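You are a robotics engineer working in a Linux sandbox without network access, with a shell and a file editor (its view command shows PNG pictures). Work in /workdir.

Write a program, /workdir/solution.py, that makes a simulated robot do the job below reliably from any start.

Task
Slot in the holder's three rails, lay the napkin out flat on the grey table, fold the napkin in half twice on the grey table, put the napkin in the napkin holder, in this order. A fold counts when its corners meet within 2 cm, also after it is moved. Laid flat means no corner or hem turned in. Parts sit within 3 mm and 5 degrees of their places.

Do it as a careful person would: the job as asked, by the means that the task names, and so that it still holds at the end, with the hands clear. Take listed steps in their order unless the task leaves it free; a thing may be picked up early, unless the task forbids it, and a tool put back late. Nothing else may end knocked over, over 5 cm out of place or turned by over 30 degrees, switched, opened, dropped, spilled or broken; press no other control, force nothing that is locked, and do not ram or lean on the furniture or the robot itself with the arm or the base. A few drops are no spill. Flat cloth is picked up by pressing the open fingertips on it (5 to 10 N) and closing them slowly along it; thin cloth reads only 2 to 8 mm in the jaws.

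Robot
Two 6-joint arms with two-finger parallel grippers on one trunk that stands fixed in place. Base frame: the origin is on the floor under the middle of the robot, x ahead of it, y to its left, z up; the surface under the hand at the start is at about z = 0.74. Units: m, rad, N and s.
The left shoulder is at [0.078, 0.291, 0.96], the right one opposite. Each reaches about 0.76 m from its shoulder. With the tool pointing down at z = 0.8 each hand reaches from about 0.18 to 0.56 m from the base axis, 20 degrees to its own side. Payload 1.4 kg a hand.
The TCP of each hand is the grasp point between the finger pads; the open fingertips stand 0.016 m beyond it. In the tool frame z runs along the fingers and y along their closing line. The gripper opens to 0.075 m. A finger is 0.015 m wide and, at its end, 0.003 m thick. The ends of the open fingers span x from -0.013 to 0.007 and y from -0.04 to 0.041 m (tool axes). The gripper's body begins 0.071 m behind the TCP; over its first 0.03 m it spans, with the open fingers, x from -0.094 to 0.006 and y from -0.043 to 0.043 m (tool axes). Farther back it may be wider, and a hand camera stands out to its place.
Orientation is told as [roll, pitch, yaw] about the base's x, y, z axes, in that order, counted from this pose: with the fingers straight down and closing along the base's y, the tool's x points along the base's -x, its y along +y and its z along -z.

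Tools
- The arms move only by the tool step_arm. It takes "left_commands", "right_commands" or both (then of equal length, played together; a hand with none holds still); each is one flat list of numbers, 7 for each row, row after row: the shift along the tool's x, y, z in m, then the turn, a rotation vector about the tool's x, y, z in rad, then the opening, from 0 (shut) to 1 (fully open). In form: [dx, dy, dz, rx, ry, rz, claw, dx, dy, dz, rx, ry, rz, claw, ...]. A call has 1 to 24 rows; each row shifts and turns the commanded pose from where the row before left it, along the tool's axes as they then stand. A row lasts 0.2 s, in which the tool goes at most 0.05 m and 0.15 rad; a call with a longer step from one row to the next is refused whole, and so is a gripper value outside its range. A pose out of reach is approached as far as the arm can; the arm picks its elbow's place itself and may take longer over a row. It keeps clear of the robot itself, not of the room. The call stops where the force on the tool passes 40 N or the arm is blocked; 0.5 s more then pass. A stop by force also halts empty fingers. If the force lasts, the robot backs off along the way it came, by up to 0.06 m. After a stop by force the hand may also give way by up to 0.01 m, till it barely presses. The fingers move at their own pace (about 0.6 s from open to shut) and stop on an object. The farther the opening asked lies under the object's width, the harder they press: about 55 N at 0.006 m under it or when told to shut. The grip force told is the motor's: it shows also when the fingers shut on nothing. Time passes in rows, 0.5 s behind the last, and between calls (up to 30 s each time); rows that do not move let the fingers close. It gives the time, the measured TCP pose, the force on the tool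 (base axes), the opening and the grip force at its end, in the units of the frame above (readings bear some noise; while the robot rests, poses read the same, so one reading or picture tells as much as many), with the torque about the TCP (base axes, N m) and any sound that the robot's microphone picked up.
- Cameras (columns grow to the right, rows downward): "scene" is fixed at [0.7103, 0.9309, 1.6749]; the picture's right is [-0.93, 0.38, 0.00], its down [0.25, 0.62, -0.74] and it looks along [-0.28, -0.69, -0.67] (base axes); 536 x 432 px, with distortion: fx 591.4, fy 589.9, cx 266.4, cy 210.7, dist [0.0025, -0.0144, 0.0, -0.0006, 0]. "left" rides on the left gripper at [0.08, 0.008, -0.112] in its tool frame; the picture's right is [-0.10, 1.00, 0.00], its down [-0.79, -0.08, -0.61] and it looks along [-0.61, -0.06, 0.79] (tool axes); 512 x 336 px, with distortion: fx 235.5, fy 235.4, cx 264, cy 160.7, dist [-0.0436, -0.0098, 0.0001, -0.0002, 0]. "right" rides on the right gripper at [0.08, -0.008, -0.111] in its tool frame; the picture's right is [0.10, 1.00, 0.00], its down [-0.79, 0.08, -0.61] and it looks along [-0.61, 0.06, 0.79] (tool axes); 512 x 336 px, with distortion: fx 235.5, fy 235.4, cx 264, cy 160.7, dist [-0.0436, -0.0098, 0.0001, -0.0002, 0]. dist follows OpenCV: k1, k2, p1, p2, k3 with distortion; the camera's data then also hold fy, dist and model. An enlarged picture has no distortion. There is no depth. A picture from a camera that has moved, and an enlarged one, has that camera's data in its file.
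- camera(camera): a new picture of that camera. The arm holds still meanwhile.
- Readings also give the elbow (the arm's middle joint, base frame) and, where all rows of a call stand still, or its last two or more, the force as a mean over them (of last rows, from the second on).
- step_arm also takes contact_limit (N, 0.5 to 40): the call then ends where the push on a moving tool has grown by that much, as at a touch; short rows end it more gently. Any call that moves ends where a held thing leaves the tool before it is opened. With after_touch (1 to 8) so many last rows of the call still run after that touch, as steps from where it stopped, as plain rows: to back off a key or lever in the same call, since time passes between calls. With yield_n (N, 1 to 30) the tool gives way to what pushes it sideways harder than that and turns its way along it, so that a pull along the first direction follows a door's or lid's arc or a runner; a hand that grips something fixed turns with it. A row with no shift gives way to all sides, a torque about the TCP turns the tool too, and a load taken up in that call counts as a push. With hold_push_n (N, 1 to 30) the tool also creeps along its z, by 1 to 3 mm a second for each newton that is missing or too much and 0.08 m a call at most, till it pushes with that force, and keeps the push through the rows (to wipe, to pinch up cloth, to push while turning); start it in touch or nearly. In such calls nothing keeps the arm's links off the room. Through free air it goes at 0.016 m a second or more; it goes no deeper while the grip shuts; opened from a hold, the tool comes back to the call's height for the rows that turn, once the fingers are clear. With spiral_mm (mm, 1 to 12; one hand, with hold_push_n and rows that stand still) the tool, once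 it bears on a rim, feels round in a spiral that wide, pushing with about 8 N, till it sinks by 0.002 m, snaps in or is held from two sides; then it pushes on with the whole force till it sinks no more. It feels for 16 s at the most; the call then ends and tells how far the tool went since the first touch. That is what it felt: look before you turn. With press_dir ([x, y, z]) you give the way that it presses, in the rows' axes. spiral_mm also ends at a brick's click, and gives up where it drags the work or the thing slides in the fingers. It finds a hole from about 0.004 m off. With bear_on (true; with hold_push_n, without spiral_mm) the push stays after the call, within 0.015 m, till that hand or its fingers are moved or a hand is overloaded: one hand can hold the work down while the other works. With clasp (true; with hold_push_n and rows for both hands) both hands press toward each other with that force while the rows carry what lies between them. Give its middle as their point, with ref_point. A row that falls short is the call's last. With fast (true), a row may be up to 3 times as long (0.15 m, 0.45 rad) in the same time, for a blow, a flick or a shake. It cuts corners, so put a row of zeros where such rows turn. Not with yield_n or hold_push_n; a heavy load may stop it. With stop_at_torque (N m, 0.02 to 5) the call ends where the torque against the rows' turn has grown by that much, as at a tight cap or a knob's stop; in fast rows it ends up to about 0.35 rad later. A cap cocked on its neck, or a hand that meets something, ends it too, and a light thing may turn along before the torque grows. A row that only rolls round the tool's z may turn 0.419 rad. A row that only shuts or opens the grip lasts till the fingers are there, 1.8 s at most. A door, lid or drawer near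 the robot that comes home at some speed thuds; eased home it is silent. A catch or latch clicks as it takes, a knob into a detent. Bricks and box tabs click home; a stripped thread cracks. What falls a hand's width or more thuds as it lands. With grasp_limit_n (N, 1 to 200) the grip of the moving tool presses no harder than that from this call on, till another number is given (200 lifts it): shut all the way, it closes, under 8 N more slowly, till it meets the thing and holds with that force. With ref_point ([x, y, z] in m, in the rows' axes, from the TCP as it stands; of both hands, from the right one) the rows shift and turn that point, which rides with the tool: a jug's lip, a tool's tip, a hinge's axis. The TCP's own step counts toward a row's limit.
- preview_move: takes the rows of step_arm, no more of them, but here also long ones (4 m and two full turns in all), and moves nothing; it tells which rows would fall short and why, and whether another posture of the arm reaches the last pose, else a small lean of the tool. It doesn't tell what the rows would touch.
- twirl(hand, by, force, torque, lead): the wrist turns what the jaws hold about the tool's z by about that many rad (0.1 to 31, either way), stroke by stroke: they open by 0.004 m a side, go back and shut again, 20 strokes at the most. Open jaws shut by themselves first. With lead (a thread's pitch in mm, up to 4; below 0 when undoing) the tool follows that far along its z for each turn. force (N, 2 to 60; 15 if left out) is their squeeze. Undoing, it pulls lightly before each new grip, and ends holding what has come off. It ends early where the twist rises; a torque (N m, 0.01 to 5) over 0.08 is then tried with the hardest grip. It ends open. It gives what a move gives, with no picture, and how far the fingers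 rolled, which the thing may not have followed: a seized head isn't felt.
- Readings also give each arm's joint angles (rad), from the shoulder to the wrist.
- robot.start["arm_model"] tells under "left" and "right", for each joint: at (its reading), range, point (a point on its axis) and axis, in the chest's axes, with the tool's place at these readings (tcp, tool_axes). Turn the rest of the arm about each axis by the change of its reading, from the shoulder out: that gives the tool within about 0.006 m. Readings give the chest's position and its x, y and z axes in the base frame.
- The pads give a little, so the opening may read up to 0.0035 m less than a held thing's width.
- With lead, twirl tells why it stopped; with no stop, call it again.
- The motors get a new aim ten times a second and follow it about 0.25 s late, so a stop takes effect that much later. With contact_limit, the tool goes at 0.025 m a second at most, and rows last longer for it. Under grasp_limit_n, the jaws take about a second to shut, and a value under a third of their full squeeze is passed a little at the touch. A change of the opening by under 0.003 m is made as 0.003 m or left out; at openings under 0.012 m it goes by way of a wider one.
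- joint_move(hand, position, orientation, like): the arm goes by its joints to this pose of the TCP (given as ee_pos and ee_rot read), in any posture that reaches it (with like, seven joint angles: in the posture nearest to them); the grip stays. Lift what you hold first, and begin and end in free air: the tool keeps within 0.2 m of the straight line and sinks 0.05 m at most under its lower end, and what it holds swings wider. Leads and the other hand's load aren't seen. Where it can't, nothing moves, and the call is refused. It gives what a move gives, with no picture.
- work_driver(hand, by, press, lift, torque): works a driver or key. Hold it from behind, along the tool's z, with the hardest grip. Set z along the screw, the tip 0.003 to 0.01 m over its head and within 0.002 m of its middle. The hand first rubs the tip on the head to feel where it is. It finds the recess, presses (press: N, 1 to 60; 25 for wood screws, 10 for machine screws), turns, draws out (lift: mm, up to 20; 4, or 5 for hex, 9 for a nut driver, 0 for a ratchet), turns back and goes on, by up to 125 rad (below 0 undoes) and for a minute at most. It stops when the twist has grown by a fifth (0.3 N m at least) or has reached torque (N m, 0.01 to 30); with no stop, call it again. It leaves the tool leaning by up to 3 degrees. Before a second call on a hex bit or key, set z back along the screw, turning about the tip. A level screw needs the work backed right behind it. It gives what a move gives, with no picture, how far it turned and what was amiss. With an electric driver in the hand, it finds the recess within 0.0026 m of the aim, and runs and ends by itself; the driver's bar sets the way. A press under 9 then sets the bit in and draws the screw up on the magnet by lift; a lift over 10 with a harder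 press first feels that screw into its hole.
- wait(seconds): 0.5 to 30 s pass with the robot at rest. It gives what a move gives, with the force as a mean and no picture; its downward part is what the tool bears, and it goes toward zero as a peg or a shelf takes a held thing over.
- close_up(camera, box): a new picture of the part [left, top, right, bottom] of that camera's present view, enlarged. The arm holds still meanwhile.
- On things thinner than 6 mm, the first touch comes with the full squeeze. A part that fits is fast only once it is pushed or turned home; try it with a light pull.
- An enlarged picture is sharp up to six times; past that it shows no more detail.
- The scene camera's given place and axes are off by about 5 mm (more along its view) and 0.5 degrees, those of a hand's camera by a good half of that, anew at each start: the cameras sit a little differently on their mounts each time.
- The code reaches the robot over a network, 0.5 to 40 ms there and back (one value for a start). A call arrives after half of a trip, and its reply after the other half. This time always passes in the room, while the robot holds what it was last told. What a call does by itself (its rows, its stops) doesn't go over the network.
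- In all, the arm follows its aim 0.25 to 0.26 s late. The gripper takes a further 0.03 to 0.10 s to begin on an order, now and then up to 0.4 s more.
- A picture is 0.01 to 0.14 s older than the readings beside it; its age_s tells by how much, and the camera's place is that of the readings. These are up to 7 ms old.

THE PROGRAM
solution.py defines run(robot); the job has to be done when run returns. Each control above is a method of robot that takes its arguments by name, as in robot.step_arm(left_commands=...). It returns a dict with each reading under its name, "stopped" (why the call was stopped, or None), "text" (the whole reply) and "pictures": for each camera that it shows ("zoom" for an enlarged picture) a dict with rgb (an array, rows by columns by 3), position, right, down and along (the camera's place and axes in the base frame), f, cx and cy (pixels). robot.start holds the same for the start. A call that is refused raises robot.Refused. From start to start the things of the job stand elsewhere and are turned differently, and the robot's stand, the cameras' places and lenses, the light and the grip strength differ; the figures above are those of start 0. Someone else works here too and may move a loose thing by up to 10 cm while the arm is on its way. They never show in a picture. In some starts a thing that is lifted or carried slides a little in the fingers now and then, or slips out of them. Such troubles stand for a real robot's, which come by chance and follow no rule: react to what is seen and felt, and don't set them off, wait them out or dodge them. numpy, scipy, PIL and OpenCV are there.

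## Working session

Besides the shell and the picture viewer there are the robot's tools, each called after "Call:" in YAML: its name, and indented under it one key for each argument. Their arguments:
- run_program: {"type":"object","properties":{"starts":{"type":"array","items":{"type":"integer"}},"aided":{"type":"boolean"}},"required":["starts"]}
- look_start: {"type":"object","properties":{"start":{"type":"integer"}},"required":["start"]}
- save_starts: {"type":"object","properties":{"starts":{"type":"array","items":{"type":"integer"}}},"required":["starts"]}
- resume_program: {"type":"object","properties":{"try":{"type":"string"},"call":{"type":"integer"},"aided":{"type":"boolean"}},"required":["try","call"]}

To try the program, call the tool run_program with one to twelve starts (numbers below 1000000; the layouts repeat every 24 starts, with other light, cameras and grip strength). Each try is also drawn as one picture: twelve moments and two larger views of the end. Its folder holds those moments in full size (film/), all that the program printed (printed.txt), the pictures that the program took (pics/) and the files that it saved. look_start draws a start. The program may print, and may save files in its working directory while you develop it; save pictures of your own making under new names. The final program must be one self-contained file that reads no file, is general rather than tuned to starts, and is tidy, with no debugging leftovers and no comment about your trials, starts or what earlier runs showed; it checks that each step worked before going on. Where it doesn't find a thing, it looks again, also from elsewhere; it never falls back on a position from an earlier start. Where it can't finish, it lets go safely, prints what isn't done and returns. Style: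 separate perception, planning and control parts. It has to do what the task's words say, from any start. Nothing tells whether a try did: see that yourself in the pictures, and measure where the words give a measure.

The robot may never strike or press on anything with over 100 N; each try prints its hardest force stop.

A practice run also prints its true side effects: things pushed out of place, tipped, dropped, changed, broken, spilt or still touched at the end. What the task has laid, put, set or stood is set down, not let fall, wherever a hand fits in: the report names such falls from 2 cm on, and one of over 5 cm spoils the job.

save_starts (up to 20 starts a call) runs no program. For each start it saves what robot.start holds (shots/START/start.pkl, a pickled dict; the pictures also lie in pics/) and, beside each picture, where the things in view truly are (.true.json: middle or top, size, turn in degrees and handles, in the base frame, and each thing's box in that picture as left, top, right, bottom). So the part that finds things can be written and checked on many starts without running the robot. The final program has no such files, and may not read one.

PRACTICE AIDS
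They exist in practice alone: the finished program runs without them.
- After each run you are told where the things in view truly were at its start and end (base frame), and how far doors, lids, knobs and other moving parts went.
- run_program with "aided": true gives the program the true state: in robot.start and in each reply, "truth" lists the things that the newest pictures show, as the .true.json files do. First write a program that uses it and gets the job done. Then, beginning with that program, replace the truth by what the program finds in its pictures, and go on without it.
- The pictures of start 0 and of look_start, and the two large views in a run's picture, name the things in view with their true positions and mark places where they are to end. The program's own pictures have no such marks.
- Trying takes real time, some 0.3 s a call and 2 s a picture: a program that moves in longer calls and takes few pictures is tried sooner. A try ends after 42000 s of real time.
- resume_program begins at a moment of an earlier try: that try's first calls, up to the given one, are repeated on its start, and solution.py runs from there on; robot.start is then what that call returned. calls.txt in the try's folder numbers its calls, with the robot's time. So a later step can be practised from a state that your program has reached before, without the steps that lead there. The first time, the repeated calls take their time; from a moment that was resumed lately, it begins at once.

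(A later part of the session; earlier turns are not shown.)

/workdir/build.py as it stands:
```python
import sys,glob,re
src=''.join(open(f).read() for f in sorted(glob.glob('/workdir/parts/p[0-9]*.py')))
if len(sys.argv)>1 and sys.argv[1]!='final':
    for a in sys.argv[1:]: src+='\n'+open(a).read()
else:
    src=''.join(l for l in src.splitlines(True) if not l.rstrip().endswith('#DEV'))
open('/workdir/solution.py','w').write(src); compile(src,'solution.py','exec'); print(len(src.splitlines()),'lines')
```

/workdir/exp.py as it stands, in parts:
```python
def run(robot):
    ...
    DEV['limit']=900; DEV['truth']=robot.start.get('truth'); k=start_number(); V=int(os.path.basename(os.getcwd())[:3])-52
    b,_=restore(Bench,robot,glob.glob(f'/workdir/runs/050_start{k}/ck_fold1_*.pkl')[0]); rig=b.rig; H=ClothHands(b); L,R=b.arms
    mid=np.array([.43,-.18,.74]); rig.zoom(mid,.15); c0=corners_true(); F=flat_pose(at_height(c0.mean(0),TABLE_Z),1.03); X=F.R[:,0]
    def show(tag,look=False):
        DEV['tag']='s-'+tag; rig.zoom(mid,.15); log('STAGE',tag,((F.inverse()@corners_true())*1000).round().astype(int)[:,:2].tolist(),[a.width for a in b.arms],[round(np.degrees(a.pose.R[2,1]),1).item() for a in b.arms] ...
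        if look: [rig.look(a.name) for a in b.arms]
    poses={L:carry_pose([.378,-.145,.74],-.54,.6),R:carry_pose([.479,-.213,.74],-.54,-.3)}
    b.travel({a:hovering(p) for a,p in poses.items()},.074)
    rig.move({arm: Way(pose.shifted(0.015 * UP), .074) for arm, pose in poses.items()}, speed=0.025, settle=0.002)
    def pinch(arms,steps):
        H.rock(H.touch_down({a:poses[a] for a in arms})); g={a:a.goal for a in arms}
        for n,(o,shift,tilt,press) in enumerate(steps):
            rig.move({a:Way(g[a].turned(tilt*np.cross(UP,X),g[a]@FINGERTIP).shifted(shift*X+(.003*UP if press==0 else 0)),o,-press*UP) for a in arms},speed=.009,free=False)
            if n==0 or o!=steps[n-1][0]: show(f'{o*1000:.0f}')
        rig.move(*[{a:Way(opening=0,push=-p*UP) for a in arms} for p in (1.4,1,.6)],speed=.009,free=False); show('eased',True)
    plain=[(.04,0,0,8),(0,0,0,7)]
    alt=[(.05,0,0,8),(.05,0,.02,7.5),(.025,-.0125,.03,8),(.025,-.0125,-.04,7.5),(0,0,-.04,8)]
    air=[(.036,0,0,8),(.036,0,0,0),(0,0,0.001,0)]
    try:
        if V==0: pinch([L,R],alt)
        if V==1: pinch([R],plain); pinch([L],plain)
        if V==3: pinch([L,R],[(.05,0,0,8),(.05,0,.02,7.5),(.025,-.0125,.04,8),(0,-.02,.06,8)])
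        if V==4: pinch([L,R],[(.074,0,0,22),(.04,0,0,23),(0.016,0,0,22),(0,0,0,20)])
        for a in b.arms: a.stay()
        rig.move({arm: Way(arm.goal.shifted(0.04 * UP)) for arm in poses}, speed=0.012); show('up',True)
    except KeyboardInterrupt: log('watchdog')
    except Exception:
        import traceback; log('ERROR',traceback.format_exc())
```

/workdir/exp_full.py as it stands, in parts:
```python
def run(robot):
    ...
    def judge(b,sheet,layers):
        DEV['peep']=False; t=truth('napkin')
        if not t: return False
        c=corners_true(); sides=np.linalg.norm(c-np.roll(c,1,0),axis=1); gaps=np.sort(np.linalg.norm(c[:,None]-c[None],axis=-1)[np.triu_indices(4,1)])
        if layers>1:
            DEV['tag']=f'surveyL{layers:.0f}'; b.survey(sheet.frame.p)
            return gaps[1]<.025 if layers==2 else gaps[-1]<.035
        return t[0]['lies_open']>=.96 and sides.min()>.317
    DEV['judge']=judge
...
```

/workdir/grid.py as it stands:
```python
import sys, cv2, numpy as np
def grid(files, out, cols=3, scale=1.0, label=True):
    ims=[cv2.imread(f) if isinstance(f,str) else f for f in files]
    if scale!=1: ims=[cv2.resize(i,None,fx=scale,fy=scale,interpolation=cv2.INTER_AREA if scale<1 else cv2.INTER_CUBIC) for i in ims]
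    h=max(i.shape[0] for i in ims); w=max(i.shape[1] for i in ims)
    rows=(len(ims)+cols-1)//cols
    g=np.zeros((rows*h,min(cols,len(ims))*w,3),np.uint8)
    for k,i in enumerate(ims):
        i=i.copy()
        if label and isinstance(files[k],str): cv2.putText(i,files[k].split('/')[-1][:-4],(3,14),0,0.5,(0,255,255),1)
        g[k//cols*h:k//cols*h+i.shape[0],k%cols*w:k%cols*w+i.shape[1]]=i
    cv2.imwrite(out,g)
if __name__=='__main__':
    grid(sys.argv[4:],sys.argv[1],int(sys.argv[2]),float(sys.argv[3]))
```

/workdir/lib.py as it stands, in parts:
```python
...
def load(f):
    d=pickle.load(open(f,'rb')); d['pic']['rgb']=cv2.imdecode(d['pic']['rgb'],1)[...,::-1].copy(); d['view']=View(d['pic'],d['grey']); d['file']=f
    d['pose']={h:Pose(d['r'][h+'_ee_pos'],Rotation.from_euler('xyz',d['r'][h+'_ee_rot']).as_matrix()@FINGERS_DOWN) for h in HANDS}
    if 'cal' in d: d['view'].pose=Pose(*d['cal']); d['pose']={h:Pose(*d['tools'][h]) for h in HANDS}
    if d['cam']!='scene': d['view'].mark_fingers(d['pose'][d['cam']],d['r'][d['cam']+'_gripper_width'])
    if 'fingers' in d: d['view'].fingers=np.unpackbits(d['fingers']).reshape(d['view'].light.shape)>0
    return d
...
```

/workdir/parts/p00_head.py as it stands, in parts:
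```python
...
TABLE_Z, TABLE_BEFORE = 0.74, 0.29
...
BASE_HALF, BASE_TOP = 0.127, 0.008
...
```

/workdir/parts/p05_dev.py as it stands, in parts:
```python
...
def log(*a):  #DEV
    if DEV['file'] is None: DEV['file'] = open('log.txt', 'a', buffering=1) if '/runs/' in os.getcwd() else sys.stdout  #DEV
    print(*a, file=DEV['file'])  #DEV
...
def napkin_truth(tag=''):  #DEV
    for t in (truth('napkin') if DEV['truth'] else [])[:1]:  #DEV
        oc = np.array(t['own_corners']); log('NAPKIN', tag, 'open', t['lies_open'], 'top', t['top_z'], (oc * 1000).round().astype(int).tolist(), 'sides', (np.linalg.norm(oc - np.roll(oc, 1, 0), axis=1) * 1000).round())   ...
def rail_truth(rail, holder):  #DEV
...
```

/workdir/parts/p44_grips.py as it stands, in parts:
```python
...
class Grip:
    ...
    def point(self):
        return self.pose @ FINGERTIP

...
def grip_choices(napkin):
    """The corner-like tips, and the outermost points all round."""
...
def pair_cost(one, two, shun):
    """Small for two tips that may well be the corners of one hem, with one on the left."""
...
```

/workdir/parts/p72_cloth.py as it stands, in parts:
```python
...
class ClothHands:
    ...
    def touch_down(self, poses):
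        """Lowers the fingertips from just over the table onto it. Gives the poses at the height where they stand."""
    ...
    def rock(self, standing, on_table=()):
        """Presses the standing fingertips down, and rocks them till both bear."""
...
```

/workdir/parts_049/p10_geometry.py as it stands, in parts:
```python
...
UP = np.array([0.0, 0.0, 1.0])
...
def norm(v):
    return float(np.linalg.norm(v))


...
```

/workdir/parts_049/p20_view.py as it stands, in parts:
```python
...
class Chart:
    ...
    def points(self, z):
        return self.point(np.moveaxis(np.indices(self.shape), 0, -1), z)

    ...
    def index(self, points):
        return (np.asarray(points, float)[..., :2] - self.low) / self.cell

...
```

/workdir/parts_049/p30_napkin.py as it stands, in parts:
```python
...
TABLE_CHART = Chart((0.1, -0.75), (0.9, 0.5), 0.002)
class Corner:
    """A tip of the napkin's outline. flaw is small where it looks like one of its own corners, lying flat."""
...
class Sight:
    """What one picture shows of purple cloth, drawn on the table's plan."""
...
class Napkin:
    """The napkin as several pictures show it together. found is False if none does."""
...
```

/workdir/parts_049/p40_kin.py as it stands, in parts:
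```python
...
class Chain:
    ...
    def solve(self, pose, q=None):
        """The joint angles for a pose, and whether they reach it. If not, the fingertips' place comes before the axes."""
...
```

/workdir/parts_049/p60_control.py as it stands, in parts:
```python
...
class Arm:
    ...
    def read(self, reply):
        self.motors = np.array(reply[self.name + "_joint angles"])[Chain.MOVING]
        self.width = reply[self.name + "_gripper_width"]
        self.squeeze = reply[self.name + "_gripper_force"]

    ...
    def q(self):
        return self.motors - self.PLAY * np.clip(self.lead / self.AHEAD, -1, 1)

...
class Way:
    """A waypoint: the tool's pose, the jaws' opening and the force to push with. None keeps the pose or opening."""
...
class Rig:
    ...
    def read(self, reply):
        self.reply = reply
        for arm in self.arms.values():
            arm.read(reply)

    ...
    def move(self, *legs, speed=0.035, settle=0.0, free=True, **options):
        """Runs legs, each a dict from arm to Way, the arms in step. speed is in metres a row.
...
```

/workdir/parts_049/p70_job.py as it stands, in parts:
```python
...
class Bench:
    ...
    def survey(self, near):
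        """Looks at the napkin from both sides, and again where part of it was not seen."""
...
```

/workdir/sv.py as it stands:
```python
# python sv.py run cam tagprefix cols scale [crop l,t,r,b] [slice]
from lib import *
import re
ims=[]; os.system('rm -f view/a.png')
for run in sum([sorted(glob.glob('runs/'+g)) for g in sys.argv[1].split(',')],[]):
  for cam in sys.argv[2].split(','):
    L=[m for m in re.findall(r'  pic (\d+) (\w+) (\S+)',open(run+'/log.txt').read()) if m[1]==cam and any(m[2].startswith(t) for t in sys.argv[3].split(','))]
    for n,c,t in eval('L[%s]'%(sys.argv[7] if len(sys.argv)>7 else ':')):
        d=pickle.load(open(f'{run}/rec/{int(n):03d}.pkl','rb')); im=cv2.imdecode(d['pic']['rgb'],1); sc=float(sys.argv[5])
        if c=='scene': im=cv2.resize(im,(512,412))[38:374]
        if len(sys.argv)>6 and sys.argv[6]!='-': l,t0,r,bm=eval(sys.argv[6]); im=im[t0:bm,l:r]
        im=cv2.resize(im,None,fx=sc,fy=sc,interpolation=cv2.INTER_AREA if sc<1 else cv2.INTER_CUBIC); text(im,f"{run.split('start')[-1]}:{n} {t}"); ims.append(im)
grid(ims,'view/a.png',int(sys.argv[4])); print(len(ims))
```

View /workdir/view/a.png

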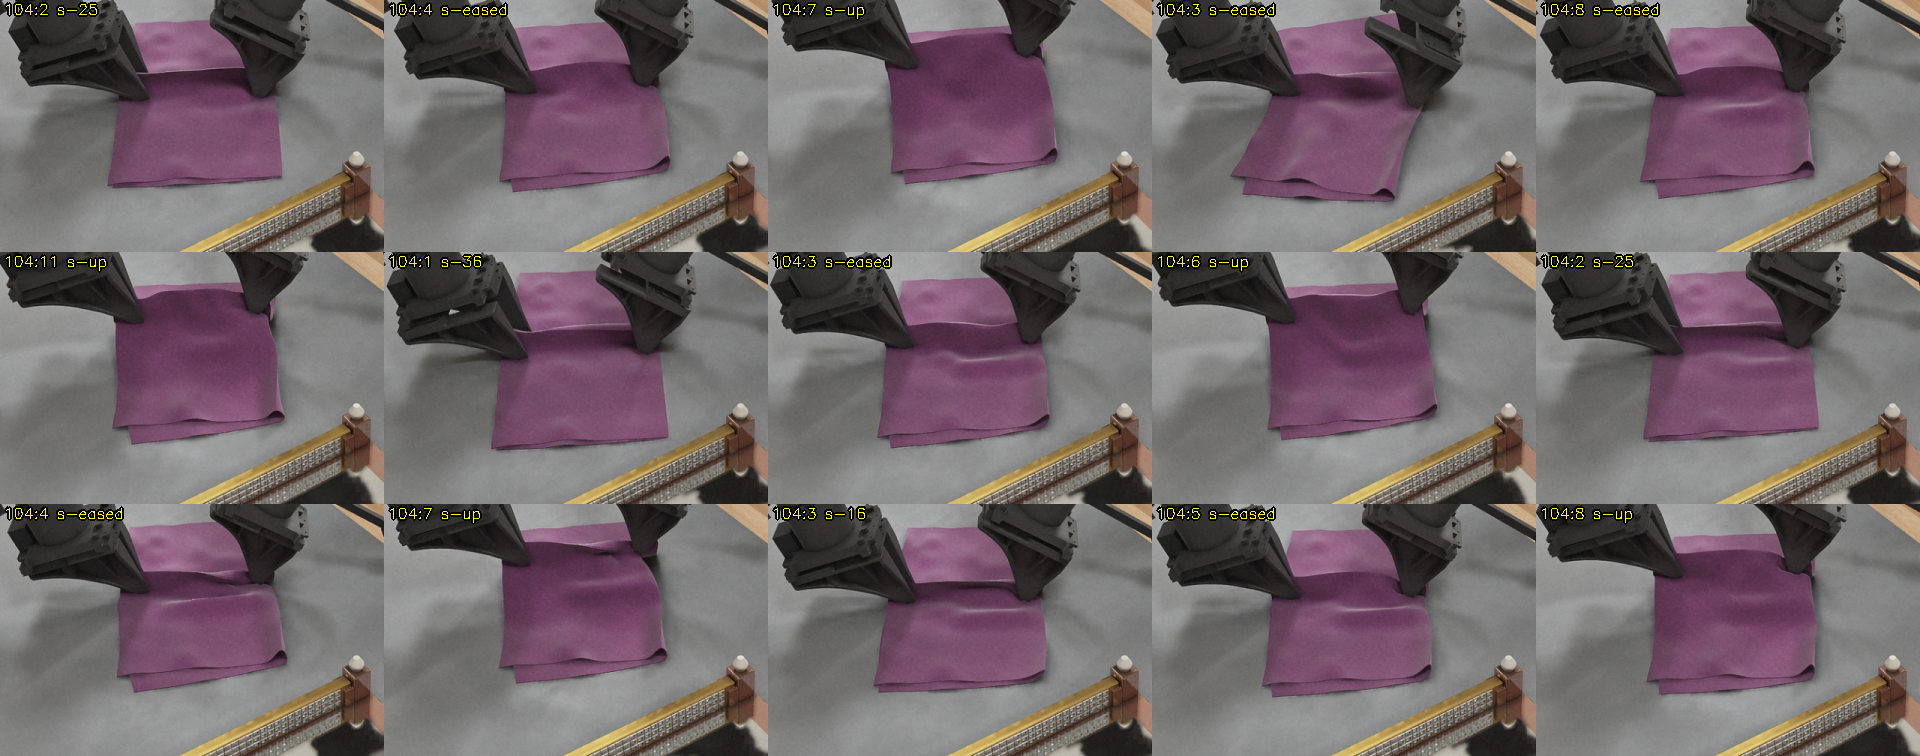

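```bash
cd /workdir; python - <<'E'
s=open('exp.py').read()
s=s.replace("(.003*UP if press==0 else 0)","(.009*UP if press==0 else 0)").replace("for p in (1.4,1,.6)","for p in (.3,.2,.1)")
s=s.replace("        if V==3:","""        if V==5: pinch([L,R],[(.03,0,0,8),(.031,0,0,0),(.015,0,0,0),(0,0,0.001,0)])
        if V==6:
            H.rock(H.touch_down(poses)); rig.move({a:Way(opening=0,push=-7.5*UP) for a in b.arms},{a:Way(push=-7*UP) for a in b.arms},{a:Way(push=-6.5*UP) for a in b.arms},{a:Way(push=-3*UP) for a in b.arms},{a:Way(push=-.5*UP) for a in b.arms},speed=.02,free=False); show('eased',True)
        if V==3:""")
open('exp.py','w').write(s)
E
python build.py exp.py
```

```text
2422 lines
```

Call:
resume_program:
  try: "050_start104"
  call: 277
  aided: true

```text
start 104: the program ran to its end; ended at 422 s after 24 calls; force stops 0; side effects: napkin is still touched; picture: runs/057_start104/film.png
truly, at the start (base frame, m): rhinestone rail middle [0.228, 0.154, 0.752], turned -89.0 degrees; rhinestone rail middle [0.267, 0.079, 0.752], turned -87.0 degrees; rhinestone rail middle [0.306, 0.007, 0.752], turned -88.0 degrees; napkin middle [0.447, -0.193, 0.756], its own corners [[0.462, -0.139, 0.741], [0.539, -0.176, 0.741], [0.497, -0.276, 0.741], [0.325, -0.155, 0.741]], 33% lying open; grey table top [0.545, -0.12, 0.74], turned -90.0 degrees; napkin holder top [0.49, 0.155, 0.748], turned -90.0 degrees; napkin holder middle [0.49, 0.155, 0.766], turned -90.0 degrees; little drawer middle [0.449, 0.365, 0.755], turned -90.0 degrees; little drawer middle [0.294, 0.405, 0.755], turned -90.0 degrees
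truly, at the end (base frame, m): rhinestone rail middle [0.489, 0.042, 0.76], turned 0.0 degrees; rhinestone rail middle [0.487, 0.271, 0.76], turned 0.0 degrees; rhinestone rail middle [0.604, 0.157, 0.76], turned -90.0 degrees; napkin middle [0.431, -0.178, 0.757], its own corners [[0.558, -0.107, 0.741], [0.44, -0.32, 0.741], [0.44, -0.321, 0.742], [0.559, -0.125, 0.741]], 38% lying open; grey table top [0.545, -0.12, 0.74], turned -90.0 degrees; napkin holder top [0.489, 0.156, 0.748], turned -90.0 degrees; napkin holder middle [0.489, 0.156, 0.766], turned -90.0 degrees; red tape gun middle [0.399, -0.626, 0.769], turned 10.0 degrees
```

Call:
resume_program:
  try: "050_start104"
  call: 277
  aided: true

```text
start 104: the program ran to its end; ended at 414 s after 16 calls; force stops 0; side effects: napkin is still touched; picture: runs/058_start104/film.png
truly, at the start (base frame, m): rhinestone rail middle [0.228, 0.154, 0.752], turned -89.0 degrees; rhinestone rail middle [0.267, 0.079, 0.752], turned -87.0 degrees; rhinestone rail middle [0.306, 0.007, 0.752], turned -88.0 degrees; napkin middle [0.447, -0.193, 0.756], its own corners [[0.462, -0.139, 0.741], [0.539, -0.176, 0.741], [0.497, -0.276, 0.741], [0.325, -0.155, 0.741]], 33% lying open; grey table top [0.545, -0.12, 0.74], turned -90.0 degrees; napkin holder top [0.49, 0.155, 0.748], turned -90.0 degrees; napkin holder middle [0.49, 0.155, 0.766], turned -90.0 degrees; little drawer middle [0.449, 0.365, 0.755], turned -90.0 degrees; little drawer middle [0.294, 0.405, 0.755], turned -90.0 degrees
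truly, at the end (base frame, m): rhinestone rail middle [0.489, 0.042, 0.76], turned 0.0 degrees; rhinestone rail middle [0.487, 0.271, 0.76], turned 0.0 degrees; rhinestone rail middle [0.604, 0.157, 0.76], turned -90.0 degrees; napkin middle [0.424, -0.178, 0.756], its own corners [[0.544, -0.091, 0.741], [0.429, -0.325, 0.741], [0.43, -0.326, 0.742], [0.547, -0.112, 0.741]], 39% lying open; grey table top [0.545, -0.12, 0.74], turned -90.0 degrees; napkin holder top [0.489, 0.156, 0.748], turned -90.0 degrees; napkin holder middle [0.489, 0.156, 0.766], turned -90.0 degrees; red tape gun middle [0.399, -0.626, 0.769], turned 10.0 degrees
```

```bash
cd /workdir; for d in runs/05[78]*; do echo $d; grep -h 'STAGE\|ERROR\|Error' $d/log.txt; done;  python sv.py '051*' right,left s-60,s-45,s-30,s-16,s-0 5 2.6 180,70,320,190 | tail -1
```

```text
runs/057_start104
STAGE 30 [[150, 10], [-145, 0], [-146, -1], [148, 5]] [0.028, 0.0286] [-0.5, -0.4]
STAGE 31 [[151, 10], [-144, 0], [-146, -1], [148, 5]] [0.0311, 0.0314] [-0.7, -0.1]
STAGE 15 [[151, 10], [-137, 0], [-138, -1], [150, 5]] [0.0148, 0.014] [-0.7, 0.1]
STAGE 0 [[148, 0], [-129, -4], [-130, -4], [133, -10]] [0.0109, 0.0031] [-0.7, 0.5]
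STAGE eased [[148, 0], [-129, -4], [-130, -4], [133, -10]] [0.0109, 0.0031] [-0.7, 0.5]
STAGE up [[134, 5], [-109, -3], [-110, -4], [119, -5]] [0.0109, 0.0031] [-1.1, 0.3]
runs/058_start104
STAGE eased [[149, 20], [-131, 1], [-132, -1], [132, 6]] [0.0031, 0.0025] [-0.6, -0.5]
STAGE up [[142, 26], [-120, 3], [-119, 2], [124, 12]] [0.0031, 0.0025] [-0.8, -0.4]
10
```

View /workdir/view/a.png

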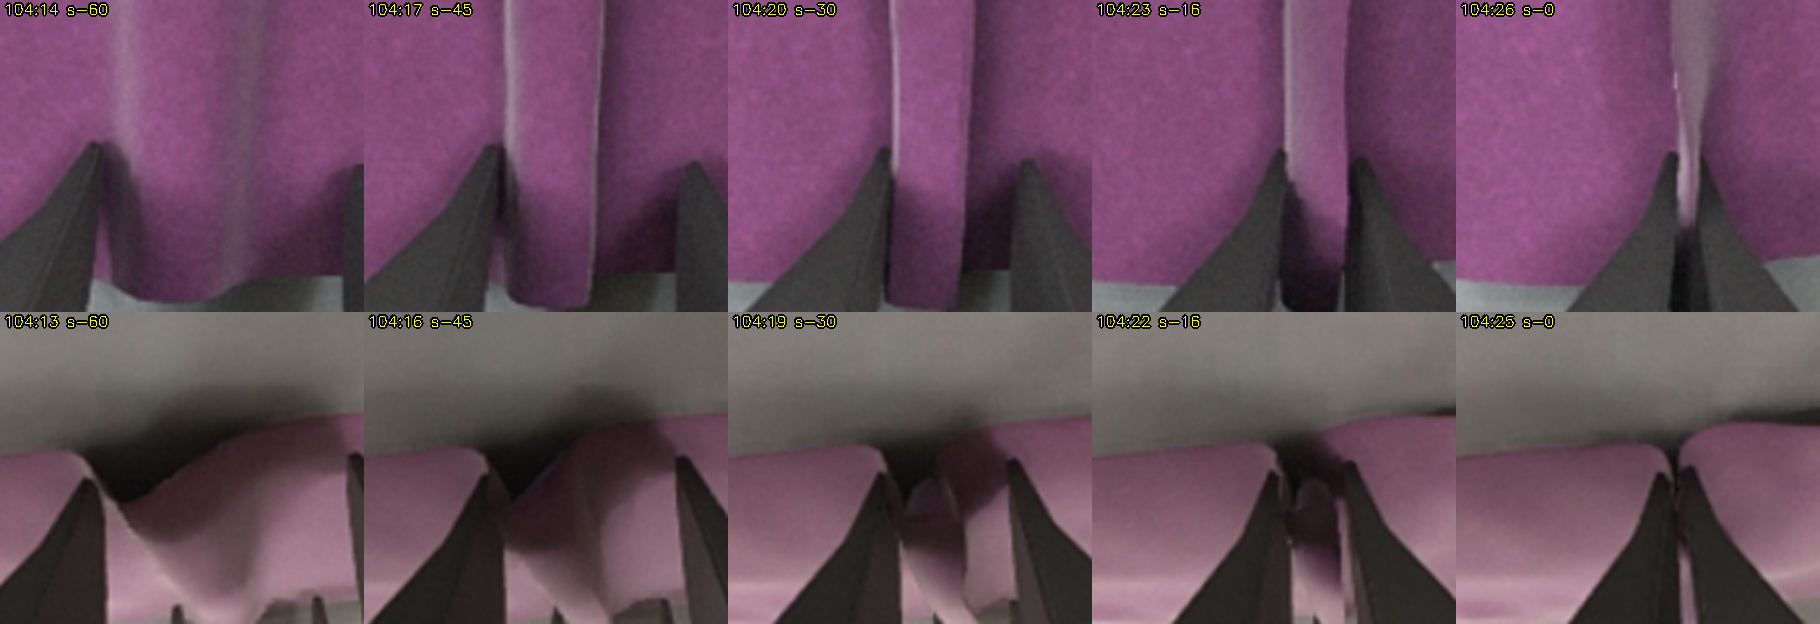

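```bash
cd /workdir; python - <<'E'
s=open('exp.py').read()
s=s.replace("},.074)","},O)").replace("UP), .074)","UP), O)").replace("-52\n","-52; O=.043\n").replace("(.009*UP if press==0 else 0)","(.004*UP if press==0 else 0)")
s=s.replace("        if V==3:","""        if V==7: pinch([L,R],[(.028,0,0,8),(.013,0,0,7.5),(.014,0,0,0),(0,0,0.001,0)])
        if V==8: pinch([L,R],[(0,0,0,7.5)])
        if V==3:""")
open('exp.py','w').write(s)
E
python build.py exp.py
```

```text
2424 lines
```

Call:
resume_program:
  try: "050_start104"
  call: 277
  aided: true

```text
start 104: the program ran to its end; ended at 419 s after 24 calls; force stops 0; side effects: napkin is still touched; picture: runs/059_start104/film.png
truly, at the start (base frame, m): rhinestone rail middle [0.228, 0.154, 0.752], turned -89.0 degrees; rhinestone rail middle [0.267, 0.079, 0.752], turned -87.0 degrees; rhinestone rail middle [0.306, 0.007, 0.752], turned -88.0 degrees; napkin middle [0.447, -0.193, 0.756], its own corners [[0.462, -0.139, 0.741], [0.539, -0.176, 0.741], [0.497, -0.276, 0.741], [0.325, -0.155, 0.741]], 33% lying open; grey table top [0.545, -0.12, 0.74], turned -90.0 degrees; napkin holder top [0.49, 0.155, 0.748], turned -90.0 degrees; napkin holder middle [0.49, 0.155, 0.766], turned -90.0 degrees; little drawer middle [0.449, 0.365, 0.755], turned -90.0 degrees; little drawer middle [0.294, 0.405, 0.755], turned -90.0 degrees
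truly, at the end (base frame, m): rhinestone rail middle [0.489, 0.042, 0.76], turned 0.0 degrees; rhinestone rail middle [0.487, 0.271, 0.76], turned 0.0 degrees; rhinestone rail middle [0.604, 0.157, 0.76], turned -90.0 degrees; napkin middle [0.425, -0.179, 0.751], its own corners [[0.553, -0.078, 0.741], [0.417, -0.341, 0.742], [0.422, -0.341, 0.742], [0.559, -0.097, 0.741]], 44% lying open; grey table top [0.545, -0.12, 0.74], turned -90.0 degrees; napkin holder top [0.489, 0.156, 0.748], turned -90.0 degrees; napkin holder middle [0.489, 0.156, 0.766], turned -90.0 degrees; red tape gun middle [0.399, -0.626, 0.769], turned 10.0 degrees
```

Call:
resume_program:
  try: "050_start104"
  call: 277
  aided: true

```text
start 104: the program ran to its end; ended at 421 s after 18 calls; force stops 0; side effects: napkin is still touched; picture: runs/060_start104/film.png
truly, at the start (base frame, m): rhinestone rail middle [0.228, 0.154, 0.752], turned -89.0 degrees; rhinestone rail middle [0.267, 0.079, 0.752], turned -87.0 degrees; rhinestone rail middle [0.306, 0.007, 0.752], turned -88.0 degrees; napkin middle [0.447, -0.193, 0.756], its own corners [[0.462, -0.139, 0.741], [0.539, -0.176, 0.741], [0.497, -0.276, 0.741], [0.325, -0.155, 0.741]], 33% lying open; grey table top [0.545, -0.12, 0.74], turned -90.0 degrees; napkin holder top [0.49, 0.155, 0.748], turned -90.0 degrees; napkin holder middle [0.49, 0.155, 0.766], turned -90.0 degrees; little drawer middle [0.449, 0.365, 0.755], turned -90.0 degrees; little drawer middle [0.294, 0.405, 0.755], turned -90.0 degrees
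truly, at the end (base frame, m): rhinestone rail middle [0.489, 0.042, 0.76], turned 0.0 degrees; rhinestone rail middle [0.487, 0.271, 0.76], turned 0.0 degrees; rhinestone rail middle [0.604, 0.157, 0.76], turned -90.0 degrees; napkin middle [0.423, -0.181, 0.751], its own corners [[0.548, -0.076, 0.741], [0.423, -0.343, 0.741], [0.424, -0.344, 0.742], [0.554, -0.094, 0.741]], 44% lying open; grey table top [0.545, -0.12, 0.74], turned -90.0 degrees; napkin holder top [0.489, 0.156, 0.748], turned -90.0 degrees; napkin holder middle [0.489, 0.156, 0.766], turned -90.0 degrees; red tape gun middle [0.399, -0.626, 0.769], turned 10.0 degrees
```

```bash
cd /workdir; for d in runs/059* runs/060*; do echo $d; grep -h 'STAGE\|ERROR\|Error' $d/log.txt; done;  python sv.py '059*,060*' right,left,scene s-eased,s-up 6 0.62 | tail -1
```

```text
runs/059_start104
STAGE 28 [[161, 9], [-159, 0], [-160, -2], [158, 3]] [0.0272, 0.0274] [-0.3, -0.3]
STAGE 13 [[159, 14], [-152, 1], [-154, -1], [150, 4]] [0.0129, 0.0118] [-0.3, -0.3]
STAGE 14 [[166, 17], [-152, 1], [-154, 0], [155, 6]] [0.0129, 0.0148] [-0.4, 0.0]
STAGE 0 [[167, 17], [-151, 4], [-148, 0], [153, 3]] [0.0022, 0.0017] [-0.3, 0.1]
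STAGE eased [[167, 17], [-151, 4], [-148, 0], [153, 3]] [0.0022, 0.0017] [-0.4, 0.1]
STAGE up [[157, 23], [-140, 5], [-136, 1], [143, 9]] [0.0022, 0.0017] [-0.5, 0.2]
runs/060_start104
STAGE 0 [[162, 21], [-147, 0], [-148, -2], [150, 8]] [0.0025, 0.0017] [-0.2, -0.1]
STAGE eased [[162, 21], [-146, -1], [-148, -3], [150, 8]] [0.0025, 0.0017] [-0.4, 0.0]
STAGE up [[156, 30], [-138, -1], [-139, -3], [143, 15]] [0.0025, 0.0017] [-0.5, -0.1]
12
```

```bash
cd /workdir; python sv.py '050_start101,044_start79' scene z-taken,z-lifted,z-laid,z-check 5 0.75 - '[i for i,m in enumerate(L) if m[2]=="z-taken"][0]-1:][:5'
```

```text
10
```

View /workdir/view/a.png

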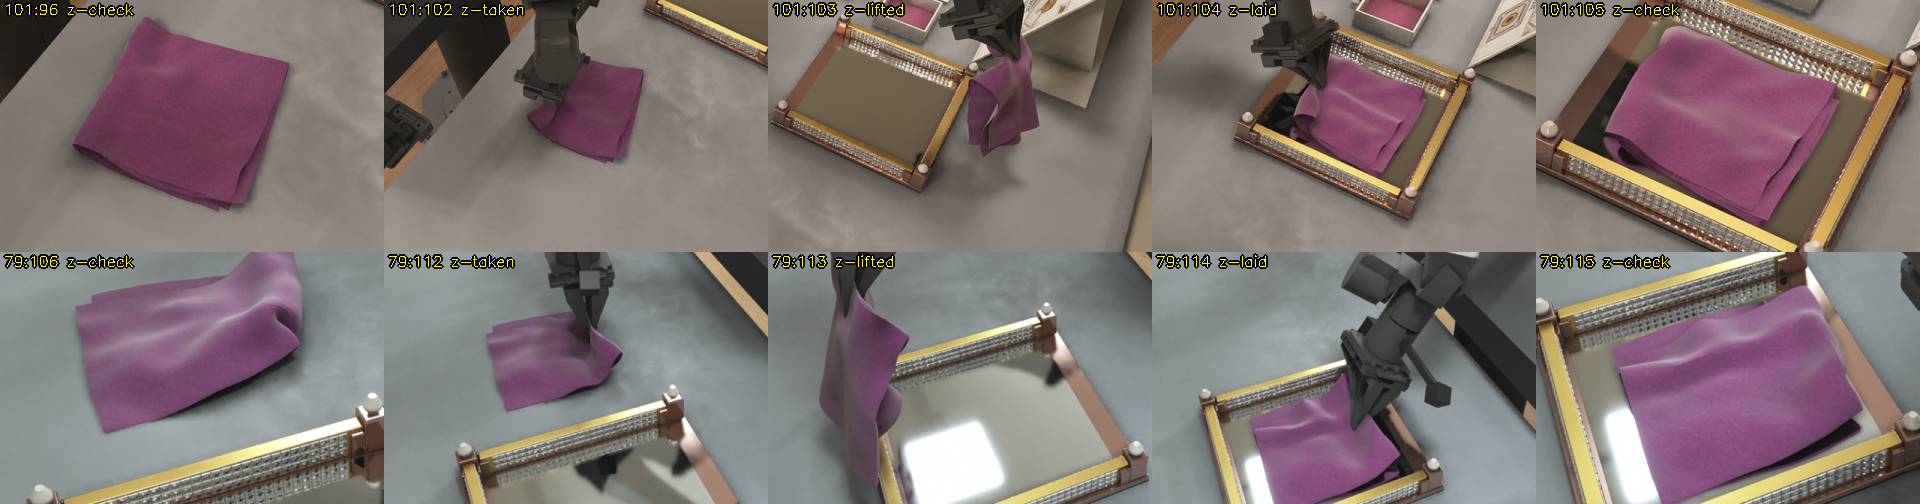

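```bash
cd /workdir; cp -r parts parts_050; cat ed.py; sed -n 1,91p parts/p10*; grep -n "def \|class " parts/p40* parts/p20* parts/p24*; cat lib.py; cat mock2.py
```

```text
import glob
def sub(p,a,b,n=1):
    p=glob.glob(f'/workdir/parts/{p}*.py')[0] if not p.endswith('.py') else p
    s=open(p).read(); assert s.count(a)>=1,(p,a); assert n==0 or s.count(a)==n,(p,a,s.count(a)); open(p,'w').write(s.replace(a,b))
def cut(p,a,b,new=''):
    """replace from marker a up to (not including) marker b (None = end of file)"""
    p=glob.glob(f'/workdir/parts/{p}*.py')[0] if not p.endswith('.py') else p
    s=open(p).read(); i=s.index(a); j=len(s) if b is None else s.index(b,i+1); open(p,'w').write(s[:i]+new+s[j:])


# =============================================================================
# Geometry
# =============================================================================

UP = np.array([0.0, 0.0, 1.0])
FINGERS_DOWN = np.diag([-1.0, 1.0, -1.0])


def unit(v):
    v = np.asarray(v, float)
    return v / max(np.linalg.norm(v), 1e-12)


def norm(v):
    return float(np.linalg.norm(v))


def rot(vector):
    return cv2.Rodrigues(np.asarray(vector, float).reshape(3, 1))[0]


def rotvec(matrix):
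    sine = np.array([matrix[2, 1] - matrix[1, 2], matrix[0, 2] - matrix[2, 0], matrix[1, 0] - matrix[0, 1]]) / 2
    angle = np.arctan2(norm(sine), (np.trace(matrix) - 1) / 2)
    return unit(sine) * angle if angle < 3 else Rotation.from_matrix(matrix).as_rotvec()


def heading(v):
    return float(np.arctan2(v[1], v[0]))


def direction(angle):
    return np.array([np.cos(angle), np.sin(angle), 0.0])


def wrap(angle, period=2 * np.pi):
    return (angle + period / 2) % period - period / 2


def at_height(point, z):
    return np.array([point[0], point[1], z], float)


class Pose:
    """A rigid frame: origin p and axes R (columns)."""

    def __init__(self, p=(0.0, 0.0, 0.0), R=None):
        self.p = np.array(p, float)
        self.R = np.eye(3) if R is None else np.array(R, float)

    def __matmul__(self, other):
        if isinstance(other, Pose):
            return Pose(self.R @ other.p + self.p, self.R @ other.R)
        return np.asarray(other, float) @ self.R.T + self.p

    def inverse(self):
        return Pose(-self.R.T @ self.p, self.R.T)

    def shifted(self, shift):
        return Pose(self.p + shift, self.R)

    def turned(self, vector, pivot=None):
        pivot = self.p if pivot is None else pivot
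        turn = rot(vector)
        return Pose(pivot + turn @ (self.p - pivot), turn @ self.R)

    def toward(self, other, part):
        return Pose(self.p + part * (other.p - self.p), self.R @ rot(part * rotvec(self.R.T @ other.R)))

    def error_to(self, other):
        """The shift and the turn, in base axes, that lead to another frame."""
        return np.r_[other.p - self.p, rotvec(other.R @ self.R.T)]

    def gap(self, other):
        """Distance and angle to another frame."""
        return norm(other.p - self.p), norm(rotvec(self.R.T @ other.R))

    @property
    def yaw(self):
        return heading(self.R[:, 0])


def flat_pose(point, yaw):
    return Pose(point, rot(yaw * UP))


def tool_axes(yaw, lean=(0.0, 0.0)):
    """Fingers down and turned by yaw, then leaning toward the level vector lean by its length."""
    return rot([lean[1], -lean[0], 0.0]) @ rot(yaw * UP) @ FINGERS_DOWN
parts/p40_kin.py:7:def balls_apart(one, two):
parts/p40_kin.py:12:def off_box(balls, frame, half):
parts/p40_kin.py:17:class Chain:
parts/p40_kin.py:27:    def __init__(self, model, chest):
parts/p40_kin.py:37:    def frames(self, q):
parts/p40_kin.py:47:    def forward(self, q):
parts/p40_kin.py:50:    def jacobian(self, q, point=(0.0, 0.0, 0.0)):
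parts/p40_kin.py:55:    def body(self, q):
parts/p40_kin.py:62:    def off_stand(self, q):
parts/p40_kin.py:68:    def offset_by(self, offsets):
parts/p40_kin.py:74:    def solve(self, pose, q=None):
parts/p40_kin.py:103:    def nearest(self, pose):
parts/p40_kin.py:107:    def reaches(self, pose):
parts/p20_view.py:7:class View:
parts/p20_view.py:10:    def __init__(self, picture, grey=None):
parts/p20_view.py:27:    def mark_fingers(self, tool, width):
parts/p20_view.py:38:    def mark_balls(self, balls):
parts/p20_view.py:47:    def table_colour(self, red, blue):
parts/p20_view.py:62:    def placed(self, pose):
parts/p20_view.py:68:    def project(self, points):
parts/p20_view.py:78:    def rays(self, pixels):
parts/p20_view.py:86:    def on_level(self, pixels, z):
parts/p20_view.py:90:    def shows(self, pixels, margin=1):
parts/p20_view.py:93:    def sample(self, image, pixels):
parts/p20_view.py:101:    def purple(self):
parts/p20_view.py:105:    def gold(self):
parts/p20_view.py:109:    def brass(self):
parts/p20_view.py:114:    def glitter(self):
parts/p20_view.py:118:    def copper(self):
parts/p20_view.py:122:class Chart:
parts/p20_view.py:125:    def __init__(self, low, high, cell):
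parts/p20_view.py:129:    def points(self, z):
parts/p20_view.py:132:    def point(self, index, z):
parts/p20_view.py:136:    def index(self, points):
parts/p20_view.py:139:    def draw(self, view, image, z):
parts/p20_view.py:143:def find_steps(view, image, points, along, toward, reach, least):
parts/p20_view.py:163:def fit_edges(view, frame, points, found, normal, guess, slack, pivot, scale):
parts/p20_view.py:168:    def pose_of(v):
parts/p20_view.py:171:    def misfit(v):
parts/p24_calibration.py:7:def find_fingertips(views, predicted):
parts/p24_calibration.py:24:class Calibration:
parts/p24_calibration.py:32:    def __init__(self, arms, holder):
parts/p24_calibration.py:42:    def holder(self):
parts/p24_calibration.py:45:    def update(self, error, slopes, noise, gate=np.inf):
parts/p24_calibration.py:57:    def forget_holder(self, holder):
parts/p24_calibration.py:63:    def add_holder(self, arm, view, seen, spread):
parts/p24_calibration.py:74:    def add_touch(self, arm, height):
parts/p24_calibration.py:81:    def add_fingertips(self, arm, views):
parts/p24_calibration.py:85:        def pixels(change):
import glob,pickle,json,sys,time,os
src=''.join(open(f).read() for f in sorted(glob.glob('/workdir/parts/p[0-9]*.py')))
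exec(compile(src,'all_parts','exec'))
from grid import grid
np.set_printoptions(precision=4, suppress=True, linewidth=170)
def big(v,s=1): return cv2.resize(v.rgb[...,::-1].copy(),None,fx=s,fy=s,interpolation=cv2.INTER_CUBIC)
def dots(im,P,col,s=1,r=1):
    for p in np.reshape(P,(-1,2)): cv2.circle(im,tuple((((p+.5)*s-.5)*16).astype(int)),int(r*16),col,-1,cv2.LINE_AA,4)
def text(im,t,y=14): cv2.putText(im,t,(3,y),0,0.5,(0,0,0),3); cv2.putText(im,t,(3,y),0,0.5,(0,255,255),1)
def load(f):
    d=pickle.load(open(f,'rb')); d['pic']['rgb']=cv2.imdecode(d['pic']['rgb'],1)[...,::-1].copy(); d['view']=View(d['pic'],d['grey']); d['file']=f
    d['pose']={h:Pose(d['r'][h+'_ee_pos'],Rotation.from_euler('xyz',d['r'][h+'_ee_rot']).as_matrix()@FINGERS_DOWN) for h in HANDS}
    if 'cal' in d: d['view'].pose=Pose(*d['cal']); d['pose']={h:Pose(*d['tools'][h]) for h in HANDS}
    if d['cam']!='scene': d['view'].mark_fingers(d['pose'][d['cam']],d['r'][d['cam']+'_gripper_width'])
    if 'fingers' in d: d['view'].fingers=np.unpackbits(d['fingers']).reshape(d['view'].light.shape)>0
    return d
def recs(run): return [load(f) for f in sorted(glob.glob(f'/workdir/runs/{run}/rec/*.pkl'))]
def shot(k):
    return pickle.load(open(f'/workdir/shots/{k}/start.pkl','rb')), json.load(open(f'/workdir/shots/{k}/pics/000_scene.true.json'))['things']
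from mock import *
for H in ((.54,.255),(.49,.105),(.44,.155),(.54,.155)):
    m,b=bench(0,H); sp=Spreader(b); m.poly=rect(flat_pose(sp.middle,0),SPREAD); b.rest(b.arms); print('=====',H)
    sp.hands.stretch=lambda *a:.305
    def st(t): print('##',t,round(m.t),'gap %.3f stand %.3f'%(m.mingap,m.minstand)); m.mingap=m.minstand=1
    for k in range(4):
        n=b.survey(sp.middle); sp.try_once(n,False); st(k)
    sheet=sp.lay_flat(); f=Folder(b); lay=f.lay; halves=[HALVED[::-1],QUARTERED,QUARTERED]
    def lay2(arms,crease,*a,**k): st('pre'); lay(arms,crease,*a,**k); st('lay'); m.poly=rect(crease@Pose([.082,0,0]),halves.pop(0))
    f.lay=lay2; q=f.fold_twice(sheet); print(f.put_in_holder(q)); stand_clear(b)
```

```bash
cd /workdir; cat > ds.py <<'E'
# python ds.py runglobs out.pkl : survey states with tips, features and truth
from lib import *
import re
out=[]
def extra(n,c):
    s=min(n.sights,key=lambda s:ndimage.map_coordinates(np.minimum(s.distance,9),TABLE_CHART.index(c.point[None]).T,order=0)[0])
    i=np.round(TABLE_CHART.index(c.point)).astype(int); sl=tuple(slice(max(0,k-40),k+41) for k in i)
    return dict(light=s.light[sl].astype(np.float16),cloth=np.packbits(s.cloth[sl]),known=np.packbits(s.known[sl]),shape=s.light[sl].shape,at=i-[q.start for q in sl])
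for run in sorted(sum([glob.glob('runs/'+g) for g in sys.argv[1].split(',')],[])):
    pics=[]; rnd=0; prev=None
    for l in open(run+'/log.txt'):
        m=re.match(r'  pic (\d+) (\w+) survey(\d+)',l)
        if m: pics.append(int(m[1]))
        if l.startswith('HANG') and prev: prev['span']=float(l.split()[2])
        if l.startswith(('TOW','TAKE')) and prev: prev['act']=l.split()[0]
        if l.startswith('GRIPS') and pics:
            D=[load(f'{run}/rec/{p:03d}.pkl') for p in pics]; pics=[]
            T=[t for d in D for t in (d['truth'] or []) if t['name']=='napkin']
            if not T: continue
            oc=np.array(T[-1]['own_corners']); H=pickle.load(open(run+'/ck_rails.pkl','rb'))['state'][:3]
            n=Napkin([Sight(d['view']) for d in D],TABLE_CHART.points(TABLE_Z)[...,1]>H[1]+BASE_HALF)
            if not n.found: continue
            ch=grip_choices(n)
            st=dict(run=run[5:],rnd=rnd,oc=oc,open=T[-1]['lies_open'],H=H,mask=np.packbits(n.mask),area=n.area,centre=n.centre,line=l.strip(),before=prev and {k:prev.get(k) for k in ('span','act','line')},
                tips=[dict(point=c.point,inward=c.inward,hems=c.hems,flaw=c.flaw,flaws=getattr(c,'flaws',None),**extra(n,c)) for c in ch+[c for c in n.corners if c.flaw>=3.5]],nch=len(ch))
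            out.append(st); prev=st; rnd+=1
pickle.dump(out,open(sys.argv[2],'wb')); print(len(out))
E
sed -n 30,45p parts/p24*; (python ds.py '039_*,044_*' ds1.pkl > ds1.log 2>&1 &); timeout 560 python ds.py '050_*,043_*' ds2.pkl; cat ds1.log
```

```text
    PIXEL_NOISE = 3.0

    def __init__(self, arms, holder):
        self.part = {arm: slice(3 + 12 * i, 15 + 12 * i) for i, arm in enumerate(arms)}
        self.state = np.r_[holder.p[:2], holder.yaw, np.zeros(24)]
        self.spread = np.diag(np.r_[0.03, 0.03, 0.1, np.tile([0.012] + [0.035] * 5 + [0.0025] * 3 + [0.004] * 3, 2)] ** 2)
        for arm in arms:
            slopes = np.zeros((3, len(self.state)))
            slopes[:, self.part[arm]][:, :6] = arm.chain.jacobian(arm.q)[1][:3]
            self.update(np.zeros(3), slopes, 0.008 ** 2 * np.eye(3))

    @property
    def holder(self):
        return flat_pose(at_height(self.state, TABLE_Z), self.state[2])

    def update(self, error, slopes, noise, gate=np.inf):
356
143
```

```bash
cd /workdir; cat > t31.py <<'E'
from lib import *
S=pickle.load(open('ds1.pkl','rb'))+pickle.load(open('ds2.pkl','rb'))
shape=TABLE_CHART.points(0).shape[:2]; P=TABLE_CHART.points(TABLE_Z)
for s in S:
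    m=np.unpackbits(s['mask'])[:shape[0]*shape[1]].reshape(shape)>0; pts=P[m]; s['pts']=pts[::7]
    hull=cv2.convexHull(pts[:,:2].astype(np.float32))
    for t in s['tips']:
        d=np.linalg.norm((s['oc']-t['point'])[:,:2],axis=1); t['d']=d.min(); t['id']=d.argmin(); t['ids']=set(np.flatnonzero(d<.035)); t['ids6']=set(np.flatnonzero(d<.06))
        n=t['shape'][0]*t['shape'][1]; cl=np.unpackbits(t['cloth'])[:n].reshape(t['shape'])>0; kn=np.unpackbits(t['known'])[:n].reshape(t['shape'])>0; L=t['light'].astype(float)
        r=np.hypot(*(np.indices(cl.shape)-t['at'][:,None,None]))*2; di=ndimage.distance_transform_edt(cl)*2; do=ndimage.distance_transform_edt(~cl)*2
        def mean(k): k=k&kn; return L[k].mean() if k.sum()>2 else np.nan
        def std(k): k=k&kn; return L[k].std() if k.sum()>2 else np.nan
        rr=np.linalg.norm((pts-t['point'])[:,:2],axis=1)
        f=t['flaws'] if t['flaws'] is not None else np.array([5,2,2,3.])
        t['F']=dict(corner=t['flaws'] is not None,wide=np.clip(f[0],0,5),sharp=np.clip(-f[0],0,5),wob=min(f[1],4),blunt=min(f[2],4),shade=min(f[3],5),flaw=min(t['flaw'],6),
          hull=min(cv2.pointPolygonTest(hull,tuple(map(float,t['point'][:2])),True),.03)*100,far=norm((t['point']-s['centre'])[:2])/np.sqrt(s['area']),area=s['area']/.109,
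          a12=(cl&(r<12)).sum()/(r<12).sum(),a30=(cl&(r<30)).sum()/(r<30).sum(),a70=(rr<.07).sum()*4e-6/(np.pi*.0049),
          shadow=np.nan_to_num(mean((r<40)&(do>14)&(do<24))-mean((r<25)&(do>3)&(do<8))),rim=np.nan_to_num(mean((r<25)&(di>2)&(di<5))-mean(di>6)),std=np.nan_to_num(std((r<30)&(di>2.5))))
        for k in ('light','cloth','known'): del t[k]
pickle.dump(S,open('ds.pkl','wb'))
E
python t31.py; cat > t32.py <<'E'
from lib import *
S=pickle.load(open('ds.pkl','rb')); T=[t for s in S if s['open']<.7 for t in s['tips']]
y=np.array([t['d']<.03 for t in T])*1.; print(len(S),len(T),y.mean())
def fit(keys,y=y,T=T):
    X=np.array([[1]+[t['F'][k] for k in keys] for t in T],float); w=np.zeros(X.shape[1])
    for _ in range(12):
        p=1/(1+np.exp(-X@w)); w+=np.linalg.solve(X.T@(X*(p*(1-p))[:,None])+1e-3*np.eye(len(w)),X.T@(y-p)-1e-3*w)
    p=1/(1+np.exp(-X@w)); return -np.mean(y*np.log(p)+(1-y)*np.log(1-p)),w,p
if __name__=='__main__':
    print('base',fit([])[0],'flaw',fit(['flaw'])[0]); keys=[]
    for _ in range(8):
        k=min((k for k in T[0]['F'] if k not in keys),key=lambda k:fit(keys+[k])[0]); keys.append(k); print(keys,round(fit(keys)[0],4),fit(keys)[1].round(2))
    def adj(a,b,k='ids'): return any((i-j)%2 for i in a[k] for j in b[k]) and norm(a['point']-b['point'])>.12
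    for nm,sel in (('first',lambda s:s['rnd']==0),('<.35',lambda s:s['rnd'] and s['open']<.35),('<.5',lambda s:s['rnd'] and .35<=s['open']<.5),('<.7',lambda s:.5<=s['open']<.7),('>.7',lambda s:s['open']>=.7)):
        Q=[s for s in S if sel(s)]; r=[]
        for s in Q:
            C=[Corner(t['point'],t['inward'],t['hems'],t['flaw']) for t in s['tips'][:s['nch']]]
            pr=[(pair_cost(a,b,()),i,j) for i,a in enumerate(C) for j,b in enumerate(C) if norm(a.point-b.point)>.15]
            _,i,j=min(pr,default=(0,0,0)); r.append([any(adj(a,b) for a in s['tips'] for b in s['tips']),adj(s['tips'][i],s['tips'][j]),len(set().union(*[t['ids'] for t in s['tips']]))])
        print(nm,len(Q),np.mean(r,0))
E
python t32.py
```

```text
499 2703 0.2722900480947096
base 0.5855232935369619 flaw 0.5408080808734205
['flaw'] 0.5408 [ 0.88 -0.5 ]
['flaw', 'a70'] 0.5293 [ 1.67 -0.44 -3.17]
['flaw', 'a70', 'hull'] 0.503 [ 3.37 -0.37 -8.77  0.54]
['flaw', 'a70', 'hull', 'shade'] 0.4967 [ 3.55 -0.19 -9.29  0.57 -0.34]
['flaw', 'a70', 'hull', 'shade', 'shadow'] 0.4927 [ 3.8  -0.18 -9.33  0.59 -0.33 -1.87]
['flaw', 'a70', 'hull', 'shade', 'shadow', 'rim'] 0.4904 [ 3.94 -0.18 -9.33  0.59 -0.34 -2.13 -1.32]
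['flaw', 'a70', 'hull', 'shade', 'shadow', 'rim', 'wob'] 0.4886 [ 3.95 -0.23 -9.54  0.58 -0.4  -2.2  -1.37  0.28]
['flaw', 'a70', 'hull', 'shade', 'shadow', 'rim', 'wob', 'area'] 0.4875 [ 3.61 -0.22 -9.71  0.58 -0.4  -2.05 -1.21  0.28  0.77]
first 42 [0.9286 0.0476 2.7143]
<.35 45 [0.6889 0.1333 2.7333]
<.5 45 [0.9333 0.3778 3.0222]
<.7 72 [0.9722 0.4306 3.0556]
>.7 295 [0.9864 0.7729 3.4678]
```

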